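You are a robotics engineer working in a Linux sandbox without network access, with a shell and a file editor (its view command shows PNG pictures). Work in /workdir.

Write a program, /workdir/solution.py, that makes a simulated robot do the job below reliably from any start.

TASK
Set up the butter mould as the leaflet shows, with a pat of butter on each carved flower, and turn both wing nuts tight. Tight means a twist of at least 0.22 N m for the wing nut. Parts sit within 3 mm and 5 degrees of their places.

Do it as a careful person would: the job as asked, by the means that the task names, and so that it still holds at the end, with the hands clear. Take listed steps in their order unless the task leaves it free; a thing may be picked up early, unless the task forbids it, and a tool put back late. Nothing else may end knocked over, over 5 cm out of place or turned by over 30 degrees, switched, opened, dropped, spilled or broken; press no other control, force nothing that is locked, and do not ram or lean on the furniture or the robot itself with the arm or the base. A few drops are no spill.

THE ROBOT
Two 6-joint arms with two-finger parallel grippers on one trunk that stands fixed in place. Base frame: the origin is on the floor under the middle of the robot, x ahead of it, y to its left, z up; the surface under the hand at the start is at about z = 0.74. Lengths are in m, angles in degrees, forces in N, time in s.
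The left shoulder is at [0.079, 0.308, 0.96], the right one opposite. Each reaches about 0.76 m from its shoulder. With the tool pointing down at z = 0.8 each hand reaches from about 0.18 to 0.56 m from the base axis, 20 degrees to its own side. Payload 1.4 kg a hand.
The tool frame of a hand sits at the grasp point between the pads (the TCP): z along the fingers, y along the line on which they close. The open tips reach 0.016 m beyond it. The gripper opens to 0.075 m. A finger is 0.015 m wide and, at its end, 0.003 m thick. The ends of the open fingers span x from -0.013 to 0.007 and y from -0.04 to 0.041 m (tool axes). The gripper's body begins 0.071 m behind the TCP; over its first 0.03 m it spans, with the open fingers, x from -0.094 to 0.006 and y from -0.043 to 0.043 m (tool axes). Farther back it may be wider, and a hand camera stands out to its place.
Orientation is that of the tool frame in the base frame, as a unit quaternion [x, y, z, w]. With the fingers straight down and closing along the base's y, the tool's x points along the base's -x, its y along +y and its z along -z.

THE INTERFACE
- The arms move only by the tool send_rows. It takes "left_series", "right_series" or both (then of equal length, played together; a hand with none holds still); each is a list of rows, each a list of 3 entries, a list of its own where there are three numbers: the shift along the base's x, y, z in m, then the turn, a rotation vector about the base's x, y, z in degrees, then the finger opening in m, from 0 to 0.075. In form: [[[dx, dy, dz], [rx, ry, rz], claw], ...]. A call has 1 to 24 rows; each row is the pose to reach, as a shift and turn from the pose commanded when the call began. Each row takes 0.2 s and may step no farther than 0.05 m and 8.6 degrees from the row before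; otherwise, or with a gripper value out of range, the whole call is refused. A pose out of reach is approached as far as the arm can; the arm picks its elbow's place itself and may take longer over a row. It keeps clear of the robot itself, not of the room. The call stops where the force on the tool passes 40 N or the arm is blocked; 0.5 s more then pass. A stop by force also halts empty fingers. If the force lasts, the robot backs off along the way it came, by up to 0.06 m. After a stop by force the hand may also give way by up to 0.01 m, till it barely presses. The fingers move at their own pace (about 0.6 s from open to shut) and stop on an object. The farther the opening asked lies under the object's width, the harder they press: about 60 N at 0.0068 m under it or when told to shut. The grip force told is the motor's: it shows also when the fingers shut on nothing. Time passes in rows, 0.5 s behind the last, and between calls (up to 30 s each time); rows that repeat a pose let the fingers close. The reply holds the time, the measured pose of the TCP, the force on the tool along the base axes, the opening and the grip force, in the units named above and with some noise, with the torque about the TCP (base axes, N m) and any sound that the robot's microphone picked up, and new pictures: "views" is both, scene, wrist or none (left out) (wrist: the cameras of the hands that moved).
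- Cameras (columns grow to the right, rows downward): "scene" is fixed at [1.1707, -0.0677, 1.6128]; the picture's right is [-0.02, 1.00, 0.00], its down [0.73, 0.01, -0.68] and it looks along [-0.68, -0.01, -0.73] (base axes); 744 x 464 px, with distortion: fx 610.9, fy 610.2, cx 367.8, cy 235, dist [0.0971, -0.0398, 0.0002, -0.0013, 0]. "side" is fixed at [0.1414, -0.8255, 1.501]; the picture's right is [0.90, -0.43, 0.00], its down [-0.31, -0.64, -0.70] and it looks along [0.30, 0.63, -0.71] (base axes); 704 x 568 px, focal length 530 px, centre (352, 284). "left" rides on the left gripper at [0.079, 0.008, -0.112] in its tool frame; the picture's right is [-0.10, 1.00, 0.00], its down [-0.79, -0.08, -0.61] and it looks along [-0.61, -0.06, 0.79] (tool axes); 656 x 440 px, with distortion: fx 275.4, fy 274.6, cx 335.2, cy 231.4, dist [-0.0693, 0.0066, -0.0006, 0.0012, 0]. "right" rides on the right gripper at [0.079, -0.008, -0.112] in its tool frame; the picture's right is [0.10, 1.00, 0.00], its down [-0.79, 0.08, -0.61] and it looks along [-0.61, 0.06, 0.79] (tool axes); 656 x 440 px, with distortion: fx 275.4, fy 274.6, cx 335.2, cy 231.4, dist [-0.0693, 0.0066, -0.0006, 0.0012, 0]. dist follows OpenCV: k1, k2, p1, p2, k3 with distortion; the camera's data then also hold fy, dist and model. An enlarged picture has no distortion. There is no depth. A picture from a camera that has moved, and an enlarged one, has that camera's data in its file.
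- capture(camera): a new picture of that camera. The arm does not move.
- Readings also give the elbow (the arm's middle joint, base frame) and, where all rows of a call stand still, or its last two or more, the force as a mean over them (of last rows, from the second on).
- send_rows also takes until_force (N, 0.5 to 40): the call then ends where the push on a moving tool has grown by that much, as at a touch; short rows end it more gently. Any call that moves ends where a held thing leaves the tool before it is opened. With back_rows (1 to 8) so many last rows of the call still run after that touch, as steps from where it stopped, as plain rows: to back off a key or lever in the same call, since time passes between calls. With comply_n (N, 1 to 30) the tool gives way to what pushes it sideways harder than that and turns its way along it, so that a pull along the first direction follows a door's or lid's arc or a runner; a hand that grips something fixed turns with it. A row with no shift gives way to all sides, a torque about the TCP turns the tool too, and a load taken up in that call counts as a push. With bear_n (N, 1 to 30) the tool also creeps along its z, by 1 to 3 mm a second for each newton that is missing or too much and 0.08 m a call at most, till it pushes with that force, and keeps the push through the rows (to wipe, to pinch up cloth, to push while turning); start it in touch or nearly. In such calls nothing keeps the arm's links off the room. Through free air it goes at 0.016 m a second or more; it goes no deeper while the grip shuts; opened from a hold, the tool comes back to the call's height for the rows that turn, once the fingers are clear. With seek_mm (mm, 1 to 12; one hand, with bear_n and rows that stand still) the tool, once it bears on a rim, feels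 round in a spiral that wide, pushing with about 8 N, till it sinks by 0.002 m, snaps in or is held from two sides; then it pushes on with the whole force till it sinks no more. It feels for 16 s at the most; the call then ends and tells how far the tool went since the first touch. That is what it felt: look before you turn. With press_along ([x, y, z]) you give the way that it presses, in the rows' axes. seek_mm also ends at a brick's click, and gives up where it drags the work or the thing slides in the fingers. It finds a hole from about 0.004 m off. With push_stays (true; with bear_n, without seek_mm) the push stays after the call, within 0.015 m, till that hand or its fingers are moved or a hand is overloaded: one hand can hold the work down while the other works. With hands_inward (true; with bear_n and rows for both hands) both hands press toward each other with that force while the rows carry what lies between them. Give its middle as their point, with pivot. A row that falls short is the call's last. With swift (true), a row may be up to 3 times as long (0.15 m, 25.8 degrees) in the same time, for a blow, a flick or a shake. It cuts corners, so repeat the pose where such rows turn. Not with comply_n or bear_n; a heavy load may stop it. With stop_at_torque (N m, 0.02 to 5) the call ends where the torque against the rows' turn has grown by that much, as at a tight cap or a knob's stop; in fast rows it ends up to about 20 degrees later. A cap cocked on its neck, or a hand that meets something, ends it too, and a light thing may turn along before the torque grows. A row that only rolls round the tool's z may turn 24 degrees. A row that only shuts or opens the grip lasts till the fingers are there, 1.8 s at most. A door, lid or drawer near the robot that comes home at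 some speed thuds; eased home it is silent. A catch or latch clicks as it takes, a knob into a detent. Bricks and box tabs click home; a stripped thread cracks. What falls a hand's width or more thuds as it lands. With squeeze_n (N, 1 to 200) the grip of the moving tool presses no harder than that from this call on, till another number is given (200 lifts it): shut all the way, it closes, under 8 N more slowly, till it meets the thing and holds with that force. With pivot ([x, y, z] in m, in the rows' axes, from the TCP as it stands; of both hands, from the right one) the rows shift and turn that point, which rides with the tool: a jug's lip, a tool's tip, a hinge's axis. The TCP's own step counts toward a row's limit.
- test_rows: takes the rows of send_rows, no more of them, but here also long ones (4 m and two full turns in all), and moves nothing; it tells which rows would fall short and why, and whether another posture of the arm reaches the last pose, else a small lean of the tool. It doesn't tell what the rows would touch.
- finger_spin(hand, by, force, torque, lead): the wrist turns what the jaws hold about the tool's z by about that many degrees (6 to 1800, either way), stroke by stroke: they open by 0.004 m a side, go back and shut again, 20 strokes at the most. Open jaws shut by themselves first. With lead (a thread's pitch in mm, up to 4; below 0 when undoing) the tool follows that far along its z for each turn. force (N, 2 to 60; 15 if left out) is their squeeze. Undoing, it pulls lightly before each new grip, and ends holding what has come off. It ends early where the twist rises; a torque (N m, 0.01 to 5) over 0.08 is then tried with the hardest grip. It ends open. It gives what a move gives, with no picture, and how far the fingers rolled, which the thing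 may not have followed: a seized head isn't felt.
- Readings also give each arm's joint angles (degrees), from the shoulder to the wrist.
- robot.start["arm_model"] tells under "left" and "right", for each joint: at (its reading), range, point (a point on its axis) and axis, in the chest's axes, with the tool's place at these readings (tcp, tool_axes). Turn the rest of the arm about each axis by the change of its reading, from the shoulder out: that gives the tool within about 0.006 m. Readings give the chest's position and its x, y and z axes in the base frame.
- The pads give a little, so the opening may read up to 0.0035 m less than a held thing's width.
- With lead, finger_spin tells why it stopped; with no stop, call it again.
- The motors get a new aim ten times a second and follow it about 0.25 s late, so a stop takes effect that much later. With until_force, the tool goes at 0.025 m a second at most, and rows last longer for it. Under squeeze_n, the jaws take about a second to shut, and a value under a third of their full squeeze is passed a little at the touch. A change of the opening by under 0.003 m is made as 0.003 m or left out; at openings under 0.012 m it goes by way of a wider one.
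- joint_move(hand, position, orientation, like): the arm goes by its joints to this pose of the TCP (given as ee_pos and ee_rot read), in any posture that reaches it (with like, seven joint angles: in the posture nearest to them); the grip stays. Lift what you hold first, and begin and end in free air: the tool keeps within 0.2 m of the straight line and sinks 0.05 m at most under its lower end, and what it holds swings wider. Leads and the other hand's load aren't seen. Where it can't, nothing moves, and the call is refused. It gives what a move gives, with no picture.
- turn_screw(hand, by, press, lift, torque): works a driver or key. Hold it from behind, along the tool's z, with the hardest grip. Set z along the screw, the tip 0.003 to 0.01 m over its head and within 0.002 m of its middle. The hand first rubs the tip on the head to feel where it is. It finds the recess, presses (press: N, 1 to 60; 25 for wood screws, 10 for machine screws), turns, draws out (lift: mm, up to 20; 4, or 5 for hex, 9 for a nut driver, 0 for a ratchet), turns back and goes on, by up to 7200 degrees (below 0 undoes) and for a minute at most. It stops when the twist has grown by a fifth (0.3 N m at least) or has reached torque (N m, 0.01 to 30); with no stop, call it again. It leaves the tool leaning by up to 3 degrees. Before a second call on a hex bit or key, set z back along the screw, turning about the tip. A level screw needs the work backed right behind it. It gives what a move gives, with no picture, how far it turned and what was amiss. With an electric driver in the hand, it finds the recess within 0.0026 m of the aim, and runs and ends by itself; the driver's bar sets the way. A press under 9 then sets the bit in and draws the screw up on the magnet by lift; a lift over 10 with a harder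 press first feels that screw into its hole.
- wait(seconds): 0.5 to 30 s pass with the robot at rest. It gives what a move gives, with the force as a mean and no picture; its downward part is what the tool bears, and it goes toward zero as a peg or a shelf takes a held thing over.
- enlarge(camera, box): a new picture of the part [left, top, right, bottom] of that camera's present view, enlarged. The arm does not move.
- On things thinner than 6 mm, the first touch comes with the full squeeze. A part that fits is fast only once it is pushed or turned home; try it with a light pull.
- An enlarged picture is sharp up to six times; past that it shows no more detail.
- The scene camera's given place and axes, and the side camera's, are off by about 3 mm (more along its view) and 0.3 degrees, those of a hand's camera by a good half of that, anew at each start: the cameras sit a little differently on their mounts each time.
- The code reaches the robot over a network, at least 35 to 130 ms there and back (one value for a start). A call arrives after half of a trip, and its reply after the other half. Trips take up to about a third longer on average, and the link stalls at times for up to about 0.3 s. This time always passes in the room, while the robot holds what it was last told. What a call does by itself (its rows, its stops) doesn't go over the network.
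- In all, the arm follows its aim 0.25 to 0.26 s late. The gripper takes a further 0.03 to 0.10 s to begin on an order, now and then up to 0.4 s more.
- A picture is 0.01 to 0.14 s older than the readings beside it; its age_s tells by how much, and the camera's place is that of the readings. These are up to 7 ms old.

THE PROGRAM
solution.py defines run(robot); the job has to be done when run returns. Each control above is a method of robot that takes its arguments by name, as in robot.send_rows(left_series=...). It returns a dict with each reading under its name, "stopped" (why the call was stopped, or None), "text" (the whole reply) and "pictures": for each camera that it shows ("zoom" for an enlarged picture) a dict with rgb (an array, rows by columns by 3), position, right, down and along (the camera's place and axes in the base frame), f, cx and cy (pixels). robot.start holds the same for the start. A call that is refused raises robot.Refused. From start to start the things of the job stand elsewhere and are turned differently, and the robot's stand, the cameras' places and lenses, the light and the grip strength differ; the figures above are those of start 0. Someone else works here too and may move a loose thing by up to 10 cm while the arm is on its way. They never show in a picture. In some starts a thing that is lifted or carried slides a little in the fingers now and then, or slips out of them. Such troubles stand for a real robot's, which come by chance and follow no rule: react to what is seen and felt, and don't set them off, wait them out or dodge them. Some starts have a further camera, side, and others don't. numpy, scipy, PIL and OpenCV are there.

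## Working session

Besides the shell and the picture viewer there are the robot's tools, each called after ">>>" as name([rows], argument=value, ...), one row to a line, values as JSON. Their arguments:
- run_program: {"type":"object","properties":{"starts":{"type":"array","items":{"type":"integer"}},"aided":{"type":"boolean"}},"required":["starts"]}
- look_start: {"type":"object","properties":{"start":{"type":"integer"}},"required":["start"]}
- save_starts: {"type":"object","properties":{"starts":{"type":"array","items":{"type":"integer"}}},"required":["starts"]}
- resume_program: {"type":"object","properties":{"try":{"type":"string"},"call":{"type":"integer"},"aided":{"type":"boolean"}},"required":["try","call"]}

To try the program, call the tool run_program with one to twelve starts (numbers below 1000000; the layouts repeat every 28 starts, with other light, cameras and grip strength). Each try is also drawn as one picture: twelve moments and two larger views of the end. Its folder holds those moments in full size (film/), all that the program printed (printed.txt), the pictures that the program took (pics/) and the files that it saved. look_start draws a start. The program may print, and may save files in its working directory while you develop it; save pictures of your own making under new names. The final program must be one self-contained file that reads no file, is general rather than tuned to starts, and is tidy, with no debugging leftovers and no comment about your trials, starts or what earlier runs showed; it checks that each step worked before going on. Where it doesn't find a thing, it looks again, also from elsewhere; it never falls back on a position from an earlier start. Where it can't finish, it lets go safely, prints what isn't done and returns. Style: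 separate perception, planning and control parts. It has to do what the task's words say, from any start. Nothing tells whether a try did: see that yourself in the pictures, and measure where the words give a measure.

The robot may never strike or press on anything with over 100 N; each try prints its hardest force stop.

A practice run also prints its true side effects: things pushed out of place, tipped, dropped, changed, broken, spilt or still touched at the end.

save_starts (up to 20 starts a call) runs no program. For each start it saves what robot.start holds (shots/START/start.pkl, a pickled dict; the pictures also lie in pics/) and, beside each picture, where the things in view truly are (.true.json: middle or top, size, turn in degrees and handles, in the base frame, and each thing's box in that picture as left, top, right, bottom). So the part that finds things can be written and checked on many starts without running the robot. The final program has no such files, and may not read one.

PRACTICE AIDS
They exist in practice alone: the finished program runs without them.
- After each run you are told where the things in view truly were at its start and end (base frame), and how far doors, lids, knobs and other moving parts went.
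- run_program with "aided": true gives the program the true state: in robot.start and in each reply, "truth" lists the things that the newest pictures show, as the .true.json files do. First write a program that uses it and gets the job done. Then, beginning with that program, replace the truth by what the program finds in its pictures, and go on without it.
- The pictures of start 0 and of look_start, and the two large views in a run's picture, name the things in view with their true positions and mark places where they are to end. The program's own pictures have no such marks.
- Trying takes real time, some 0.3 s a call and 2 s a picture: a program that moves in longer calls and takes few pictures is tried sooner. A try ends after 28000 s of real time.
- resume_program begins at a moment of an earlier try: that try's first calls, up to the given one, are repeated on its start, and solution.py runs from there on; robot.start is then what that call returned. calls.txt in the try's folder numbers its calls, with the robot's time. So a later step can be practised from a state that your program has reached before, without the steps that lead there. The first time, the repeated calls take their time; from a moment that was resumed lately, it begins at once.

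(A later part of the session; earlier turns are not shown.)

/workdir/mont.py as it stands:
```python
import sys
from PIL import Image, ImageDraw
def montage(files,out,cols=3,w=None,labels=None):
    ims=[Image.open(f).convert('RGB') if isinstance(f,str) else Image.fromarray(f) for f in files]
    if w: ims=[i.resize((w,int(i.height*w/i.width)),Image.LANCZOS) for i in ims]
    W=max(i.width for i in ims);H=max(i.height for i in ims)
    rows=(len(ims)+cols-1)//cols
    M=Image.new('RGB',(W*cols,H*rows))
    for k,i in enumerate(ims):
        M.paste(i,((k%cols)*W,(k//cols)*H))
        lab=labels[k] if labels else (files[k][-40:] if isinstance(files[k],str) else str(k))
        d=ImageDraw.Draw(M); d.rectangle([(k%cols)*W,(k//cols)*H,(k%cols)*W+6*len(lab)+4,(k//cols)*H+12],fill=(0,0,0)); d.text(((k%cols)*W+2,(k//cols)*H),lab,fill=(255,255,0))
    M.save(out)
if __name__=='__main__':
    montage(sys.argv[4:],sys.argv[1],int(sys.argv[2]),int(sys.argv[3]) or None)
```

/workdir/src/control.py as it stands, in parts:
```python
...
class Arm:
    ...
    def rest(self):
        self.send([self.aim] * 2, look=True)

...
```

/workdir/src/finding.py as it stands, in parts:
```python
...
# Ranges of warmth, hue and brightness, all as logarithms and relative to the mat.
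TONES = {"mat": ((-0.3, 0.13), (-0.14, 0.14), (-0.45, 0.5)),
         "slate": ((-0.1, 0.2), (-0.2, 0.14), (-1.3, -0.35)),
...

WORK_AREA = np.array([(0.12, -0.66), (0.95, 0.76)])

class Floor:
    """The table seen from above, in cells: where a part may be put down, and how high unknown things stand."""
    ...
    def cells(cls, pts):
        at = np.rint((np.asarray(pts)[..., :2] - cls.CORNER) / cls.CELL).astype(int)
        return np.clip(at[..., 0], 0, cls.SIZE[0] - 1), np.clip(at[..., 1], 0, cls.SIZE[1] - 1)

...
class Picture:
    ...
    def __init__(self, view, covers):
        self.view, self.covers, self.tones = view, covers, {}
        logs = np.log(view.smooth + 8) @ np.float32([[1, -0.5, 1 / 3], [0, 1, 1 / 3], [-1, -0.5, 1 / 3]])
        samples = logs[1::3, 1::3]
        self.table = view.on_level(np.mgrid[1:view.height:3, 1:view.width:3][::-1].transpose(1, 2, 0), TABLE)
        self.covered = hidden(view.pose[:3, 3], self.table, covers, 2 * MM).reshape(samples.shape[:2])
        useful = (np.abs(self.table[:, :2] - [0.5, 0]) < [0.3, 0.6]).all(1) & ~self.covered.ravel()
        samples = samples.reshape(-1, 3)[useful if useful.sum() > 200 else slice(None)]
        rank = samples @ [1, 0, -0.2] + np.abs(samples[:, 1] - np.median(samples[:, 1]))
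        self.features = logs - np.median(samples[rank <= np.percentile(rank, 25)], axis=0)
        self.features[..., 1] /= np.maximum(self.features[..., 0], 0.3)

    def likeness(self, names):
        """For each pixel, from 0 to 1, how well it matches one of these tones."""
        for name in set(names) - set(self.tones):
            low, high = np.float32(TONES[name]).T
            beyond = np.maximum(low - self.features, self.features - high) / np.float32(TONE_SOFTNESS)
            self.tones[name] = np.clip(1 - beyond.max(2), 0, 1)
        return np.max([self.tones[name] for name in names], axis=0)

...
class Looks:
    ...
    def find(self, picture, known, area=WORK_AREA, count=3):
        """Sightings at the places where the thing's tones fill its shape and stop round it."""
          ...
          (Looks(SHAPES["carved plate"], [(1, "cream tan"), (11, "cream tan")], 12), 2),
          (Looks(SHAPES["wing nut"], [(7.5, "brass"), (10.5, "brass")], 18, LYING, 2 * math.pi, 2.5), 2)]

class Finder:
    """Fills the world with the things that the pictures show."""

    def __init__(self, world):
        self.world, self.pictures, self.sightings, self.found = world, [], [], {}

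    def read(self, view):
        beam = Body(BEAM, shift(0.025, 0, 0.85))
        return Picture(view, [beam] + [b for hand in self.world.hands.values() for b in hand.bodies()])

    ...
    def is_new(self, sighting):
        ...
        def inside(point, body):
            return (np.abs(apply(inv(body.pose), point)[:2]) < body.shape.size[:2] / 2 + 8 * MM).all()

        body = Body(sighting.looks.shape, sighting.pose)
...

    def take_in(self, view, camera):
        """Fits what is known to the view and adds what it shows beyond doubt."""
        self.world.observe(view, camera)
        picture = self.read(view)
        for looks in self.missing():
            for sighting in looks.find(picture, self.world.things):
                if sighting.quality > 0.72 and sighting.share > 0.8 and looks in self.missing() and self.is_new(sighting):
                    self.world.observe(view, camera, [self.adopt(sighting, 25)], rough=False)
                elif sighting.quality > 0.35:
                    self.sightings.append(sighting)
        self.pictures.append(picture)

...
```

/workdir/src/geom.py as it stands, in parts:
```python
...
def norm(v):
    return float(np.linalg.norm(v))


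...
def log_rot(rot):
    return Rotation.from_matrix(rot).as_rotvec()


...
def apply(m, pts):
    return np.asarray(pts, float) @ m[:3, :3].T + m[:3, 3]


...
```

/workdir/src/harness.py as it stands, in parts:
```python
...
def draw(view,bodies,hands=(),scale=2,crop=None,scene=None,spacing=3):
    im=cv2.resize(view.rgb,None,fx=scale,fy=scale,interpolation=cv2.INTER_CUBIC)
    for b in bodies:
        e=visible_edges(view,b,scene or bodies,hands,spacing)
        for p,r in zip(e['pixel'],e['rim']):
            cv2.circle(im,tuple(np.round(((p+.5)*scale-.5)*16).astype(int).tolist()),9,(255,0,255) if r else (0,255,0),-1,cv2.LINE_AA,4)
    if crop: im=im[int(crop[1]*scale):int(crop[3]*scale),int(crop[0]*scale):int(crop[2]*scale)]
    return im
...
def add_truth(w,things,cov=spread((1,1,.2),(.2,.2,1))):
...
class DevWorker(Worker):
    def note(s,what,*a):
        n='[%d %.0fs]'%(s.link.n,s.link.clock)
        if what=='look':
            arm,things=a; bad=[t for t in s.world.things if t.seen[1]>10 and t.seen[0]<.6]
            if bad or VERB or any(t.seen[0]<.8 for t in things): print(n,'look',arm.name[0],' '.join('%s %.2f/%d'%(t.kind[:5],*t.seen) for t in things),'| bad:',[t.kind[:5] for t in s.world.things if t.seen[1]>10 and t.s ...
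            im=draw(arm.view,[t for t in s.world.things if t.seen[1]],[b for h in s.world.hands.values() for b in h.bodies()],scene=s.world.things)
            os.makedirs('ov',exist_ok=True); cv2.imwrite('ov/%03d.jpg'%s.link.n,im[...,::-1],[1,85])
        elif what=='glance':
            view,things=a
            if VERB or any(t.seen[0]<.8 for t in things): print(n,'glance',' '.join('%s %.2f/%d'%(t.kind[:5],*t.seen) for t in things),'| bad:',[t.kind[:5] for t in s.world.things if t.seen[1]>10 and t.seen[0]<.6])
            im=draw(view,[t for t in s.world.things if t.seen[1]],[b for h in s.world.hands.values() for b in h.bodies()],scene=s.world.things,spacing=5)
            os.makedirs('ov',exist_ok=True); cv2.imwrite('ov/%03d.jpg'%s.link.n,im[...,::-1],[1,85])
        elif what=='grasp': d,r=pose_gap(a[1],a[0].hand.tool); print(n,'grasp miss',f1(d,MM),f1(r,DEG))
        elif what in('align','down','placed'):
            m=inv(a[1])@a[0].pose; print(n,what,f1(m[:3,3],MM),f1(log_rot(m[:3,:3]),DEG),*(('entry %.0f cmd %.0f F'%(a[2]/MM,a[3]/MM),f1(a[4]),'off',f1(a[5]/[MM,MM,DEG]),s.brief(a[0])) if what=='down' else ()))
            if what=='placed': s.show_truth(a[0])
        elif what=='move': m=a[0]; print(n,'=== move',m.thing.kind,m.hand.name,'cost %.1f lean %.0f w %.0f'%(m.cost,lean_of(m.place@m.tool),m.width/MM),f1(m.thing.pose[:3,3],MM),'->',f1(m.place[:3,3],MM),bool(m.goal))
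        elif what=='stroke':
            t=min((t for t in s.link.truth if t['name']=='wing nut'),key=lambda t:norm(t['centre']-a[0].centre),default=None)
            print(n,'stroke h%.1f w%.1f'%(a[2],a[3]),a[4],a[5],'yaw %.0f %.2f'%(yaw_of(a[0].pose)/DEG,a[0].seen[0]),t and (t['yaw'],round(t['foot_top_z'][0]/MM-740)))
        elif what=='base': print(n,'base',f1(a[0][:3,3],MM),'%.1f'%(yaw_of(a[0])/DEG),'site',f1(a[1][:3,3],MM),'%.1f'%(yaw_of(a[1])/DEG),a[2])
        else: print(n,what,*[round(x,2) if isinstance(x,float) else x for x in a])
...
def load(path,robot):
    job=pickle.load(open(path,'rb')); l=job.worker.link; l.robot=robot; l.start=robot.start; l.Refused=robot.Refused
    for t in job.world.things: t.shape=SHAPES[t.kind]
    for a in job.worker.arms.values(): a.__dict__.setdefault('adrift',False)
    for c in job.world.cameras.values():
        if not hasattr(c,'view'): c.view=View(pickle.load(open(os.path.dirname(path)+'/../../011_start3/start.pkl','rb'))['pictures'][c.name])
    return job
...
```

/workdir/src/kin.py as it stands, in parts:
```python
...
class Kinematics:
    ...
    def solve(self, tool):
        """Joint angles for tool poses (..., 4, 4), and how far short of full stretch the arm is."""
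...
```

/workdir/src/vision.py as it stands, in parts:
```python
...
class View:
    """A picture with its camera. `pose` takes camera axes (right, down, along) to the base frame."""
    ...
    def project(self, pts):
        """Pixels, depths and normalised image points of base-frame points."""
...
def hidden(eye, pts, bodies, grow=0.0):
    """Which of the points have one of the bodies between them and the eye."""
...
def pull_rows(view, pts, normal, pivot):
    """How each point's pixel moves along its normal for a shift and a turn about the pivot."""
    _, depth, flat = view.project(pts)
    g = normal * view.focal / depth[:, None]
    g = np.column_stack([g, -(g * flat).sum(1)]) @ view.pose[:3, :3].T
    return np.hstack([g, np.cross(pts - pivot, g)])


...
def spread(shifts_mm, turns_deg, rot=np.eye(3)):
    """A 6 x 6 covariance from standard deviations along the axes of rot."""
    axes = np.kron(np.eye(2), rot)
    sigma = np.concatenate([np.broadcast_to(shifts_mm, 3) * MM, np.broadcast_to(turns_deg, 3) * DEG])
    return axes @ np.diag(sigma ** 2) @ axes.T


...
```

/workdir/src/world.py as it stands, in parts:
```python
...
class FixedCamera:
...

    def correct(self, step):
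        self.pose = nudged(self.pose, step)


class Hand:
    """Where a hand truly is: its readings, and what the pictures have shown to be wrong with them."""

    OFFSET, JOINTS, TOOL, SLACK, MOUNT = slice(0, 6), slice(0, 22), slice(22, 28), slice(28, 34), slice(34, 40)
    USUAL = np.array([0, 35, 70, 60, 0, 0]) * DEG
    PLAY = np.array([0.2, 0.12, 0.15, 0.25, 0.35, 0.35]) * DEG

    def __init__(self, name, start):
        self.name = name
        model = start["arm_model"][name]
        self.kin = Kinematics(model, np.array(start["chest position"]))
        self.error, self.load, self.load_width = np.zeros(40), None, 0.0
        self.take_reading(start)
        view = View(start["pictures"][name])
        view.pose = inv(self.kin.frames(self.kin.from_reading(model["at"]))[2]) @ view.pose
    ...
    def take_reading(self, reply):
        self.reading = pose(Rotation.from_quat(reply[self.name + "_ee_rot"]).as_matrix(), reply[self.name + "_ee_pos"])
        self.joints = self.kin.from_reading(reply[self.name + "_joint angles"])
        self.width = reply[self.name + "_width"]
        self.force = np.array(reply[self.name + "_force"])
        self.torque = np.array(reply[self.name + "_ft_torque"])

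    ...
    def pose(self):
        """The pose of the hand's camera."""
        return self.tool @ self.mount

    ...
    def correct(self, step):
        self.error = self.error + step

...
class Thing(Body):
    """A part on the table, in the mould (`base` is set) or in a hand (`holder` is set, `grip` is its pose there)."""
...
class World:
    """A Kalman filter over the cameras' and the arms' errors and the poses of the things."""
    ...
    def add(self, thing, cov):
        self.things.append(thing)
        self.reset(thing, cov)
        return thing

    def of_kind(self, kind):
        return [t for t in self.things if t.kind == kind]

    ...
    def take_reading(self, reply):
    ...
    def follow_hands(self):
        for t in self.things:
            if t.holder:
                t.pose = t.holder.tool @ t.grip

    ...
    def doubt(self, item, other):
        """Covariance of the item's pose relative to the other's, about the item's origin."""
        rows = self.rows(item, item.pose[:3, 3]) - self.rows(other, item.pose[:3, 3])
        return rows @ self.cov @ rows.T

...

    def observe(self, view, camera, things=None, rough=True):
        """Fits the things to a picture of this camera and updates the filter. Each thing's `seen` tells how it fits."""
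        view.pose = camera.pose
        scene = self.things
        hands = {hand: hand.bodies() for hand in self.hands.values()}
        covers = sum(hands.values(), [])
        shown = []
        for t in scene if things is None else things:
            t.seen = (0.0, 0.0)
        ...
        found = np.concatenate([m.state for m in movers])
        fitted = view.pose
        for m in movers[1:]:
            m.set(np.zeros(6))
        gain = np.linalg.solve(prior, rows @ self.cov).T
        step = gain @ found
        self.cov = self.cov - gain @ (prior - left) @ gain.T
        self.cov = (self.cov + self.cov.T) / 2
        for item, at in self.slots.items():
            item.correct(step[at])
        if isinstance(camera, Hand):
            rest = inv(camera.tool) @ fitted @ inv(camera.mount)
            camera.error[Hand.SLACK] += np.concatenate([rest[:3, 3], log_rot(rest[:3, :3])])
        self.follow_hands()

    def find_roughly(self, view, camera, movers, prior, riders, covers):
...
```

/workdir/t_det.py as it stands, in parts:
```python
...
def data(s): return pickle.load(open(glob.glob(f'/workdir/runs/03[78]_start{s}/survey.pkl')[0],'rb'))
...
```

View /workdir/v/a.png

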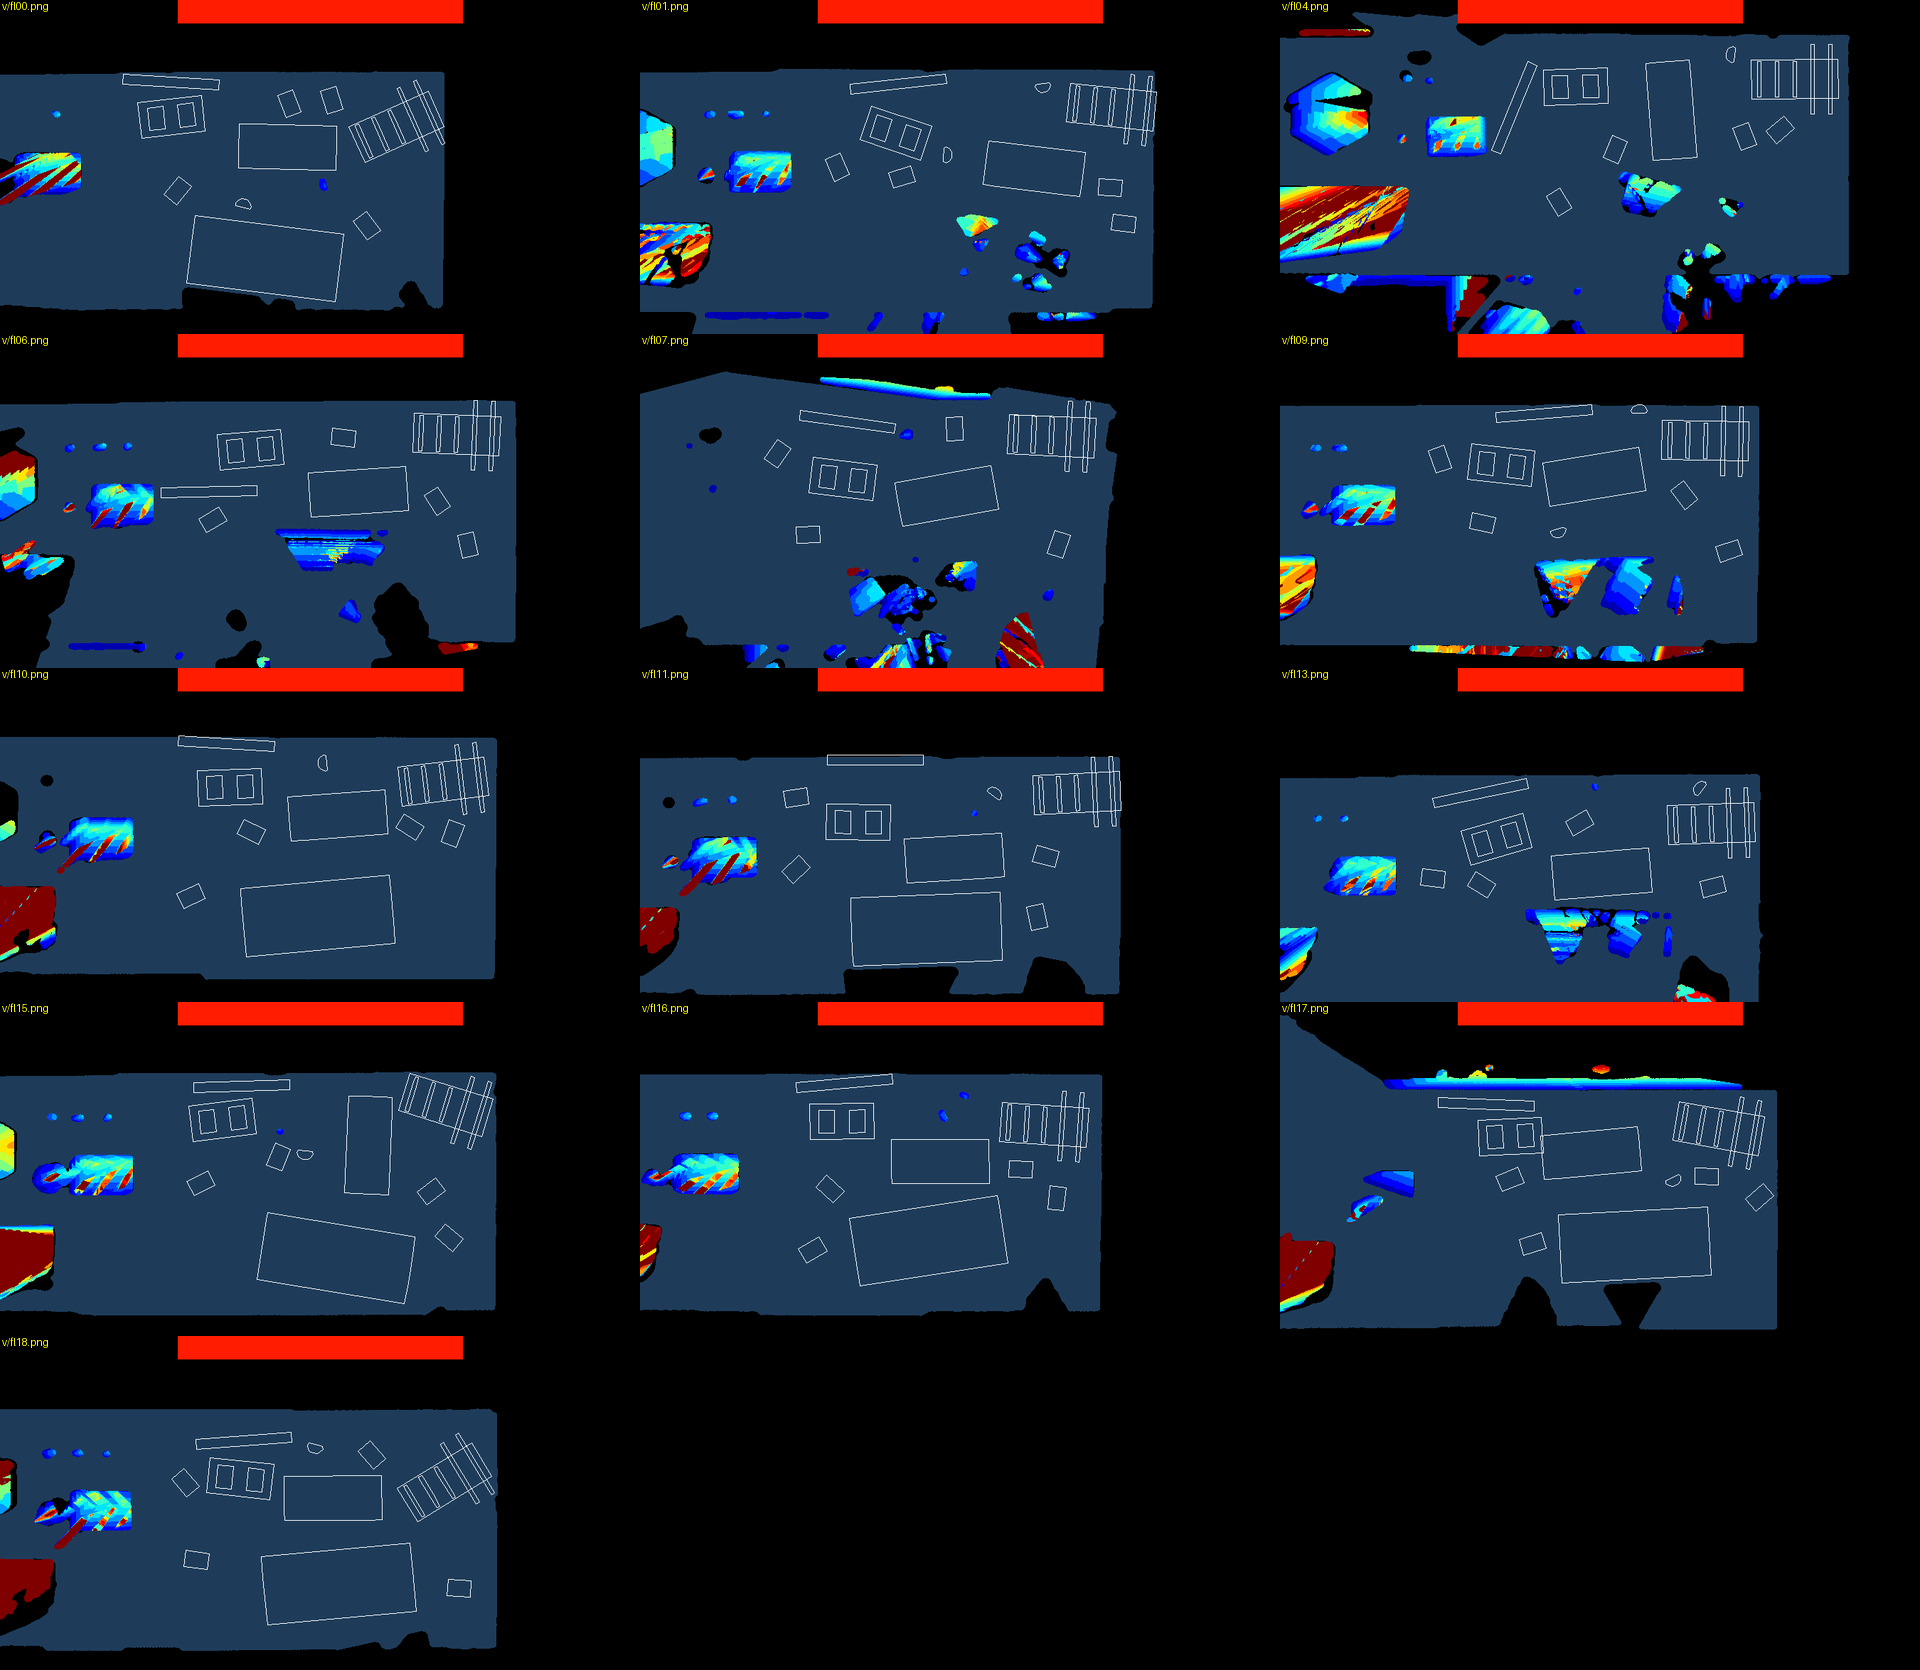

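```bash
cd /workdir; python - <<'E'
s=open('src/finding.py').read()
s=s.replace("""            return (np.abs(apply(inv(body.pose), point)[:2]) < body.shape.size[:2] / 2 + 8 * MM).all()
""","""            return (np.abs(apply(inv(body.pose), point) - UP * body.shape.size[2] / 2) < body.shape.size / 2 + 8 * MM).all()
""")
open('src/finding.py','w').write(s)
E
cat > t_det2.py <<'E'
from t_det import *
s=int(sys.argv[1]); start,log=data(s); w=World(start); F=Finder(w); ims=[]
for k,r in log:
    if k=='send': w.take_reading(r)
    for c,p in r['pictures'].items():
        if c=='side': continue
        v=View(p); F.take_in(v,w.hands.get(c) or w.cameras[c]); P=F.pictures[-1]
        print(c,' '.join('%s %.2f/%d'%(t.kind.split()[-1][:4],*t.seen) for t in w.things))
        im=draw(v,w.things,P.covers,scale=1); m=np.uint8(np.dstack([P.likeness(['paper']),P.likeness(['slate']),P.likeness(['mat'])])*255)
        ims.append(np.vstack([cv2.resize(im,(620,416)),cv2.resize(m,(620,416))[::2].repeat(1,0)]))
cv2.imwrite('v/a.png',np.vstack([np.hstack(ims[i:i+3]) for i in (0,3,6)])[...,::-1])
E
python t_det2.py 7
```

```text
scene pat 1.00/43 pat 0.98/39 bloc 0.96/49 bloc 0.99/30 plat 1.00/41 nut 0.99/19
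left pat 0.00/0 pat 0.00/0 bloc 0.00/0 bloc 0.81/22 plat 0.45/19 nut 0.59/31 bar 1.00/73
left pat 0.98/27 pat 0.98/38 bloc 0.99/26 bloc 0.89/48 plat 0.00/0 nut 0.58/37 bar 0.99/55 base 0.98/320 plat 0.94/43 nut 0.95/33
left pat 0.00/0 pat 0.00/0 bloc 0.00/0 bloc 0.00/0 plat 0.00/0 nut 0.00/0 bar 0.00/0 base 0.96/92 plat 1.00/38 nut 0.00/0
left pat 0.00/0 pat 0.00/0 bloc 0.00/0 bloc 0.00/0 plat 0.00/0 nut 0.75/25 bar 0.00/0 base 0.96/60 plat 1.00/13 nut 0.00/0 stan 0.97/511
right pat 0.98/49 pat 1.00/11 bloc 0.99/36 bloc 0.97/34 plat 0.88/43 nut 0.00/0 bar 1.00/173 base 1.00/99 plat 0.00/0 nut 0.94/37 stan 0.93/249
right pat 1.00/20 pat 0.98/45 bloc 0.99/47 bloc 0.88/41 plat 0.00/0 nut 0.74/29 bar 0.00/0 base 0.97/378 plat 0.93/33 nut 0.00/0 stan 0.98/225
right pat 0.96/62 pat 0.99/57 bloc 0.98/58 bloc 0.00/0 plat 1.00/17 nut 0.00/0 bar 0.00/0 base 0.93/151 plat 0.00/0 nut 0.00/0 stan 0.00/0
right pat 1.00/24 pat 0.99/48 bloc 0.00/0 bloc 0.00/0 plat 1.00/50 nut 0.00/0 bar 1.00/148 base 0.96/122 plat 0.00/0 nut 0.00/0 stan 0.00/0
```

View /workdir/v/a.png

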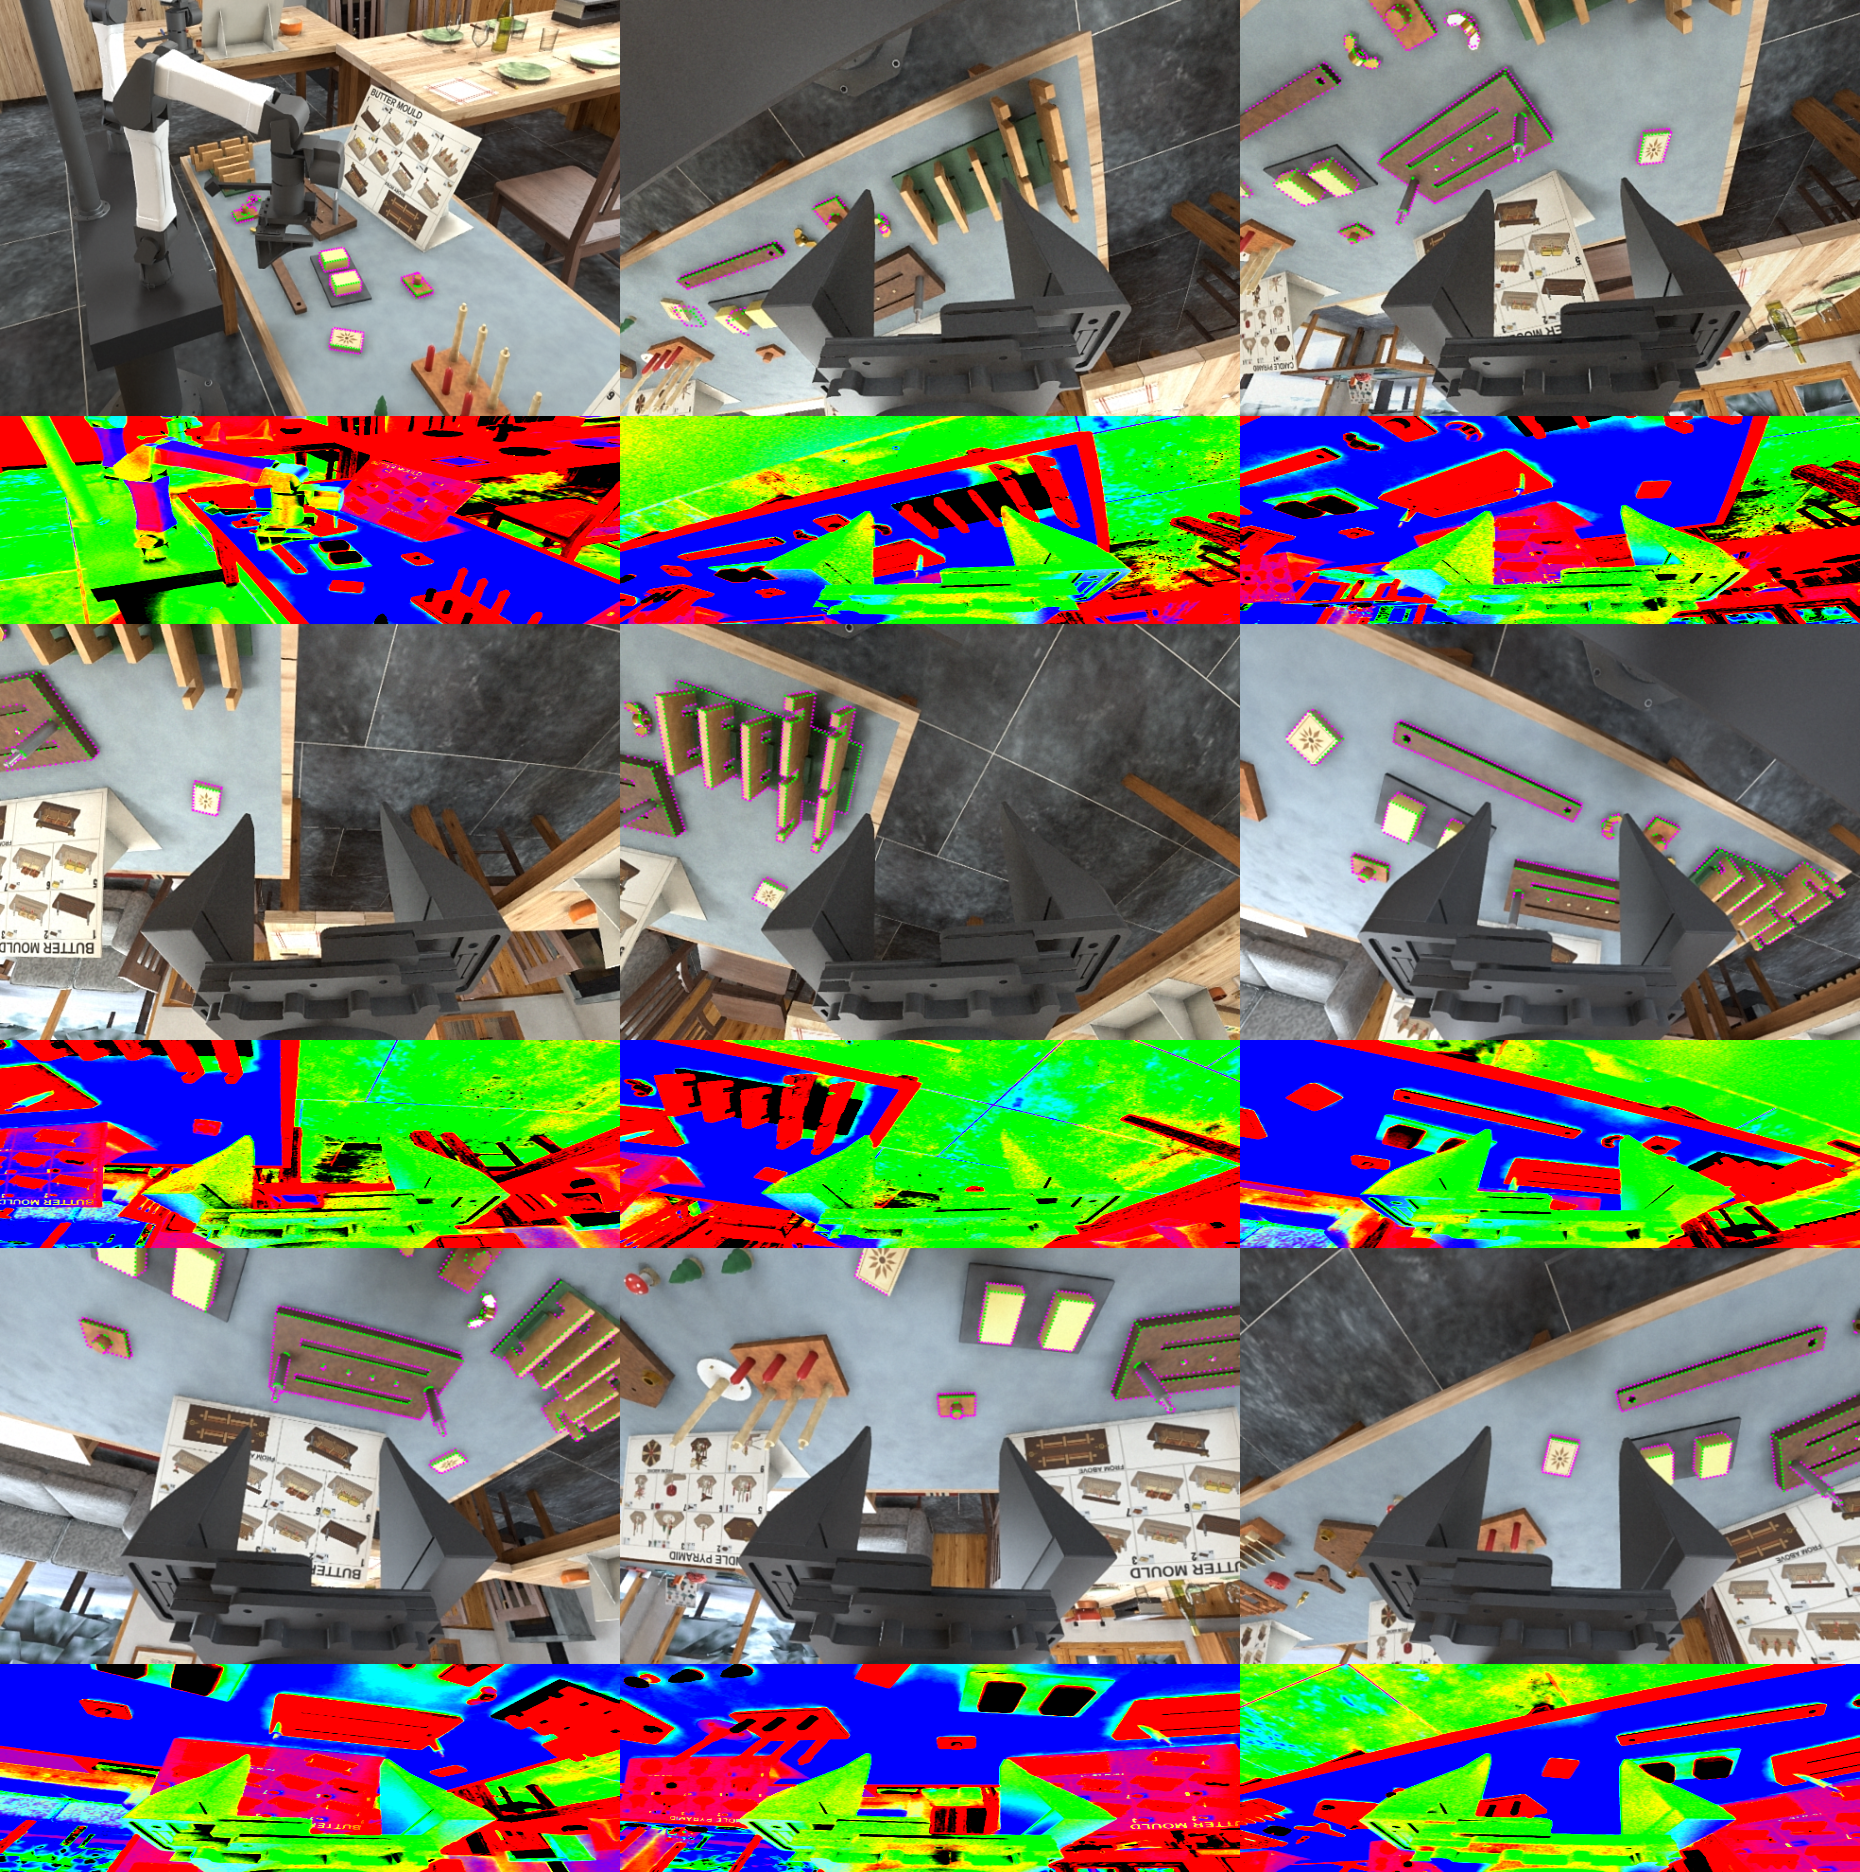

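```bash
cd /workdir; python - <<'E'
s=open('src/world.py').read()
s=s.replace('''    def observe(self, view, camera, things=None, rough=True):''','''    def correct(self, step):
        for item, at in self.slots.items():
            item.correct(step[at])
        self.follow_hands()

    def sight(self, view, camera, thing, pixel):
        """Takes in that the thing's middle shows at this pixel, if that is credible. Returns whether it was."""
        view.pose, at = camera.pose, thing.centre
        rows = pull_rows(view, np.array([at, at]), np.eye(2), at) @ (self.rows(thing, at) - self.rows(camera, at))
        miss, scatter = pixel - view.project(at)[0], rows @ self.cov @ rows.T + np.eye(2) * 2.5 ** 2
        credible = miss @ np.linalg.solve(scatter, miss) < 14
        if credible:
            gain = np.linalg.solve(scatter, rows @ self.cov).T
            self.cov = self.cov - gain @ scatter @ gain.T
            self.correct(gain @ miss)
        return credible

    def observe(self, view, camera, things=None, rough=True):''')
s=s.replace('''        for item, at in self.slots.items():
            item.correct(step[at])
        if isinstance(camera, Hand):''','''        self.correct(step)
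        if isinstance(camera, Hand):''').replace('''log_rot(rest[:3, :3])])
        self.follow_hands()
''','''log_rot(rest[:3, :3])])
            self.follow_hands()
''')
open('src/world.py','w').write(s)
s=open('src/finding.py').read()
s=s.replace('''    def take_in(self, view, camera):
        """Fits what is known to the view and adds what it shows beyond doubt."""
        self.world.observe(view, camera)
''','''    def recognise(self, view, camera):
        """Finds known things in a view whose camera may be well off, and corrects the camera by them."""
        view.pose = camera.pose
        picture, pairs, found = self.read(view), [], []
        for looks in {looks for t, looks in self.found.items() if view.inside(view.project(t.centre)[0], -20)}:
            for s in looks.find(picture, []):
                twin = min(self.world.of_kind(looks.shape.name), key=lambda t: norm(t.centre - s.centre))
                if s.quality > 0.55 and s.share > 0.8:
                    pairs.append((norm(twin.centre - s.centre) - 0.1 * s.quality, twin, view.project(s.centre)[0]))
        for _, twin, pixel in sorted(pairs, key=lambda row: row[0]):
            if twin not in found and self.world.sight(view, camera, twin, pixel):
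                found.append(twin)
        return found

    def take_in(self, view, camera):
        """Fits what is known to the view and adds what it shows beyond doubt."""
        known = self.recognise(view, camera)
        self.world.observe(view, camera, known if len(known) < 3 else None)
''')
open('src/finding.py','w').write(s)
E
cat > t_det3.py <<'E'
from t_det import *
import collections
np.set_printoptions(precision=2)
D=collections.defaultdict(list)
for s in (0,10,11,15,16,17,18):
    w0,fl=pickle.load(open(f'v/w{s}.pkl','rb'))
    start,log=data(s); w=World(start); add_truth(w,start['truth']); lf=w.add(Thing(SHAPES['leaflet'],w0.of_kind('leaflet')[0].pose),spread((5,5,.2),(.2,.2,1))); F=Finder(w)
    for k,r in log:
        if k=='send': w.take_reading(r)
        for c,p in r['pictures'].items():
            v=View(p); w.observe(v,w.hands.get(c) or w.cameras[c]); P=F.read(v); f=P.features[1::3,1::3].reshape(-1,3); eye=v.pose[:3,3]
            free=~hidden(eye,P.table,P.covers,5*MM); cov={t:hidden(eye,P.table,[t],4*MM) for t in w.things}
            m=free&~np.any(list(cov.values()),0)&fl.usable[Floor.cells(P.table)]&(P.table[:,1]>-.4)&(P.table[:,0]<.8)&(P.table[:,0]>.33)
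            if m.sum()>200: D['mat'].append(f[m][::5])
            for t in w.things:
                m=free&hidden(eye,P.table,[t],-1.2*MM if t.kind!='leaflet' else 0)&~np.any([x for o,x in cov.items() if o is not t and not (t.kind in('butter pat','long side','cross board') and o.kind in('slate','board stand','long side','cross board'))],0)
                if m.sum()>3 and t.seen[0]>.7: D[t.kind].append(f[m])
for k,v in D.items():
    a=np.vstack([x[np.random.default_rng(0).integers(len(x),size=300)] for x in v]); 
    print('%-15s'%k,len(v),'warm',np.percentile(a[:,0],[2,10,50,90,98]),"w'",np.percentile(a[:,0]+.25*a[:,2],[2,10,50,90,98]),'hue',np.percentile(a[:,1],[2,10,50,90,98]),'br',np.percentile(a[:,2],[2,10,50,90,98]))
E
python t_det3.py
```

```text
mat             70 warm [-0.01 -0.01  0.    0.02  0.09] w' [-0.09 -0.05 -0.01  0.02  0.04] hue [-0.04 -0.02  0.    0.02  0.03] br [-0.48 -0.21 -0.05  0.04  0.1 ]
base            61 warm [0.14 0.37 0.52 0.63 0.7 ] w' [0.02 0.19 0.37 0.47 0.52] hue [-0.15 -0.12 -0.09 -0.05 -0.02] br [-1.36 -1.14 -0.54 -0.34 -0.24]
long side       96 warm [0.48 0.59 0.78 0.92 0.99] w' [0.44 0.55 0.67 0.76 0.8 ] hue [0.01 0.04 0.06 0.08 0.14] br [-0.96 -0.79 -0.46  0.08  0.15]
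cross board     132 warm [0.44 0.56 0.78 0.91 0.98] w' [0.25 0.51 0.65 0.74 0.79] hue [0.03 0.04 0.07 0.11 0.28] br [-1.22 -0.91 -0.55  0.08  0.16]
carved plate    78 warm [0.18 0.28 0.39 0.52 0.6 ] w' [0.22 0.3  0.4  0.51 0.58] hue [0.04 0.07 0.12 0.17 0.22] br [-0.66 -0.41  0.15  0.26  0.32]
butter pat      90 warm [0.25 0.32 0.52 0.91 1.04] w' [0.28 0.36 0.54 0.78 0.86] hue [0.1  0.2  0.28 0.35 0.42] br [-0.92 -0.67  0.16  0.24  0.29]
pressing block  74 warm [0.51 0.7  0.88 1.07 1.22] w' [0.37 0.59 0.79 0.91 0.99] hue [-0.1  -0.07 -0.03 -0.    0.01] br [-1.22 -0.96 -0.35 -0.19 -0.1 ]
press bar       40 warm [0.24 0.39 0.55 0.69 0.77] w' [-0.    0.25  0.42  0.54  0.59] hue [-0.14 -0.12 -0.08 -0.04 -0.02] br [-1.44 -1.03 -0.51 -0.33 -0.25]
wing nut        70 warm [0.14 0.41 0.87 1.22 1.44] w' [0.2  0.41 0.79 1.07 1.22] hue [-0.04  0.13  0.21  0.26  0.32] br [-1.28 -0.86 -0.31  0.17  0.37]
slate           52 warm [-0.02  0.03  0.06  0.1   0.12] w' [-0.27 -0.16 -0.07 -0.04 -0.02] hue [-0.11 -0.09 -0.06 -0.03  0.01] br [-1.18 -0.8  -0.55 -0.43 -0.35]
board stand     52 warm [0.   0.05 0.11 0.16 0.21] w' [-0.31 -0.22 -0.11 -0.05 -0.02] hue [0.38 0.54 0.77 1.   1.1 ] br [-1.55 -1.24 -0.89 -0.63 -0.46]
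leaflet         52 warm [0.12 0.17 0.21 0.55 0.74] w' [0.09 0.18 0.25 0.39 0.59] hue [-0.09 -0.05 -0.    0.03  0.06] br [-1.   -0.69  0.09  0.26  0.33]
```

```bash
cd /workdir; python - <<'E'
s=open('src/finding.py').read()
a=s.index('TONES = {'); b=s.index('WORK_AREA')
s=s[:a]+'''TONES = {"mat": ((-0.2, 0.05), (-0.1, 0.1), (-0.45, 0.25)),
         "slate": ((-0.35, 0.04), (-0.15, 0.05), (-1.3, -0.35)),
         "green": ((-0.4, 0.2), (0.35, 9), (-2.5, -0.2)),
         "brown": ((0.15, 0.62), (-0.2, -0.02), (-2, -0.1)),
         "orange": ((0.5, 1.1), (-0.12, 0.01), (-1.5, 0.2)),
         "tan": ((0.42, 0.9), (0.025, 0.12), (-1.5, 0.5)),
         "cream": ((0.22, 0.65), (0.04, 0.2), (-0.7, 0.9)),
         "yellow": ((0.28, 0.95), (0.2, 0.45), (-1, 0.9)),
         "brass": ((0.3, 1.4), (0.13, 0.35), (-1.6, 0.7)),
         "glint": ((0.14, 0.6), (-0.05, 0.3), (0.2, 2)),
         "paper": ((0.13, 0.75), (-0.15, 0.12), (-1.2, 1.2))}
TONE_SOFTNESS = (0.07, 0.05, 0.2)
'''+s[b:]
s=s.replace('''np.maximum(self.features[..., 0], 0.3)
''','''np.maximum(self.features[..., 0], 0.3)
        self.features[..., 0] += self.features[..., 2] / 4
''').replace('[(7.5, "brass"), (10.5, "brass")]','[(7.5, "brass glint"), (10.5, "brass glint")]')
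open('src/finding.py','w').write(s)
E
(python t_det.py 0 1 4 6 7 9 10 > v/o1 2>&1 & python t_det.py 11 13 15 16 17 18 > v/o2 2>&1; wait); cat v/o1 v/o2 | cut -c1-260;  python mont.py v/a.png 4 450 v/fl*.png
```

```text
0 s:base,stan,leaf,pat,pat,bloc,bloc,plat,plat,nut,nut l: l: l: l: r:bar r: r: r: | dropped [] added [] missing [] t 36 4 2
    worst ['pat 5/1', 'plate 5/0', 'pat 5/0', 'block 4/0', 'bar 5/0', 'nut 4/0', 'slate 5/0'] median 3.7 [('[787.3 -154.4]', -97)]
1 s:base,stan,bar,pat,pat,bloc,bloc,plat,plat,nut,nut l: l: l: l: r: r: r: r: | dropped [] added ['leaflet'] missing [] t 42 5 2
    worst [] median 2.3 [('[769.4 127.1]', -100)]
4 s:stan,bloc,bloc,plat,nut,nut l:base,pat,pat l:plat l: l: r: r: r: r:bar | dropped [] added ['leaflet'] missing [] t 29 4 2
    worst ['side 4/0', 'plate 4/0'] median 3.6 [('[679.3 237.8]', -104)]
6 s:base,stan,leaf,bar,pat,pat,bloc,bloc,plat,plat,nut,nut l: l: l: l: r: r: r: r: | dropped [] added [] missing [] t 37 3 2
    worst ['base 17/0', 'side 18/1', 'side 17/1', 'board 17/1', 'board 18/1', 'board 17/1', 'plate 18/0', 'pat 15/0', 'block 17/1', 'plate 15/1', 'pat 14/0', 'block 16/1', 'bar 15/0', 'nut 16/2', 'nut 17/2', 'stand 17/1'] median 16.6 [('[692.5 52.5]', -90)]
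7 s:pat,pat,bloc,bloc,plat,nut l:stan,bar l:base,plat,nut l: l: r: r: r: r: | dropped [] added ['leaflet'] missing [] t 41 4 2
    worst ['base 9/0', 'side 10/0', 'side 11/0', 'board 10/0', 'board 10/0', 'board 9/0', 'plate 11/0', 'pat 7/0', 'block 9/1', 'plate 6/0', 'pat 7/0', 'block 7/0', 'bar 7/0', 'nut 8/1', 'nut 7/1', 'stand 10/0'] median 8.6 [('[764.6 -105.3]', -79)]
9 s:base,stan,leaf,bar,pat,pat,bloc,bloc,plat,plat,nut l:nut l: l: l: r: r: r: r: | dropped [] added [] missing [] t 31 3 1
    worst [] median 1.7 [('[779.8 25.9]', -88)]
10 s:base,stan,leaf,pat,pat,bloc,bloc,plat,plat,nut,nut l:bar l: l: l: r: r: r: r: | dropped [] added [] missing [] t 27 5 3
    worst ['base 8/0', 'side 7/0', 'side 7/0', 'board 7/0', 'board 7/0', 'board 7/0', 'plate 8/0', 'pat 8/0', 'block 7/0', 'plate 10/0', 'pat 8/0', 'block 8/1', 'bar 9/0', 'nut 8/3', 'nut 8/1', 'stand 7/0'] median 7.7 [('[757.2 -5.8]', -85)]
11 s:base,stan,leaf,bar,pat,pat,bloc,bloc,plat,plat,nut,nut l: l: l: l: r: r: r: r: | dropped [] added [] missing [] t 35 4 2
    worst ['base 6/0', 'side 7/0', 'side 6/0', 'board 6/0', 'board 7/0', 'board 7/0', 'plate 6/0', 'pat 6/1', 'block 7/0', 'plate 5/1', 'pat 5/0', 'block 5/0', 'bar 6/0', 'nut 6/0', 'nut 6/0', 'slate 6/0'] median 6.1 [('[788.1 -96.3]', -88)]
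13 s:base,stan,leaf,bar,pat,pat,bloc,bloc,plat,plat,nut,nut l: l: l: l: r: r: r: r: | dropped [] added [] missing [] t 41 5 2
    worst ['pat 5/0', 'plate 6/0', 'pat 5/0', 'block 5/0'] median 3.0 [('[834.0 -4.1]', -91)]
15 s:base,stan,leaf,bar,pat,pat,bloc,bloc,plat,plat,nut,nut l: l: l: l: r: r: r: r: | dropped [] added [] missing [] t 40 5 2
    worst ['side 7/1', 'side 5/1', 'board 5/1', 'board 5/1', 'board 4/1', 'plate 7/0', 'block 5/1'] median 3.9 [('[776.8 50.1]', -98)]
16 s:base,stan,leaf,pat,pat,bloc,bloc,plat,plat,nut,nut l:bar l: l: l: r: r: r: r: | dropped [] added [] missing [] t 33 3 1
    worst [] median 1.9 [('[725.8 -87.2]', -82)]
17 s:bar,bloc,plat,nut l:stan l:pat,pat,nut l: l: r: r:bloc,plat r: r: | dropped [] added ['base', 'leaflet'] missing [] t 40 4 2
    worst ['base 5/0', 'side 6/0', 'side 7/0', 'board 6/0', 'board 6/0', 'board 6/0', 'plate 5/1', 'pat 4/1', 'block 4/0', 'plate 5/0', 'pat 4/1', 'bar 5/1', 'nut 5/0', 'nut 6/1', 'stand 6/0'] median 5.2 [('[744.1 96.3]', -87)]
18 s:bar,pat,pat,bloc,plat,plat,nut,nut l:bloc l:base l: l:stan r: r: r: r: | dropped [] added ['leaflet'] missing [] t 29 3 1
    worst ['base 5/1', 'side 5/0', 'side 5/0', 'board 5/0', 'board 5/0', 'board 5/0', 'plate 6/0', 'pat 5/0', 'block 4/0', 'plate 5/1', 'pat 5/0', 'block 5/0', 'bar 4/0', 'nut 5/0', 'nut 5/0', 'slate 4/0'] median 4.8 [('[756.8 48.4]', -84)]
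```

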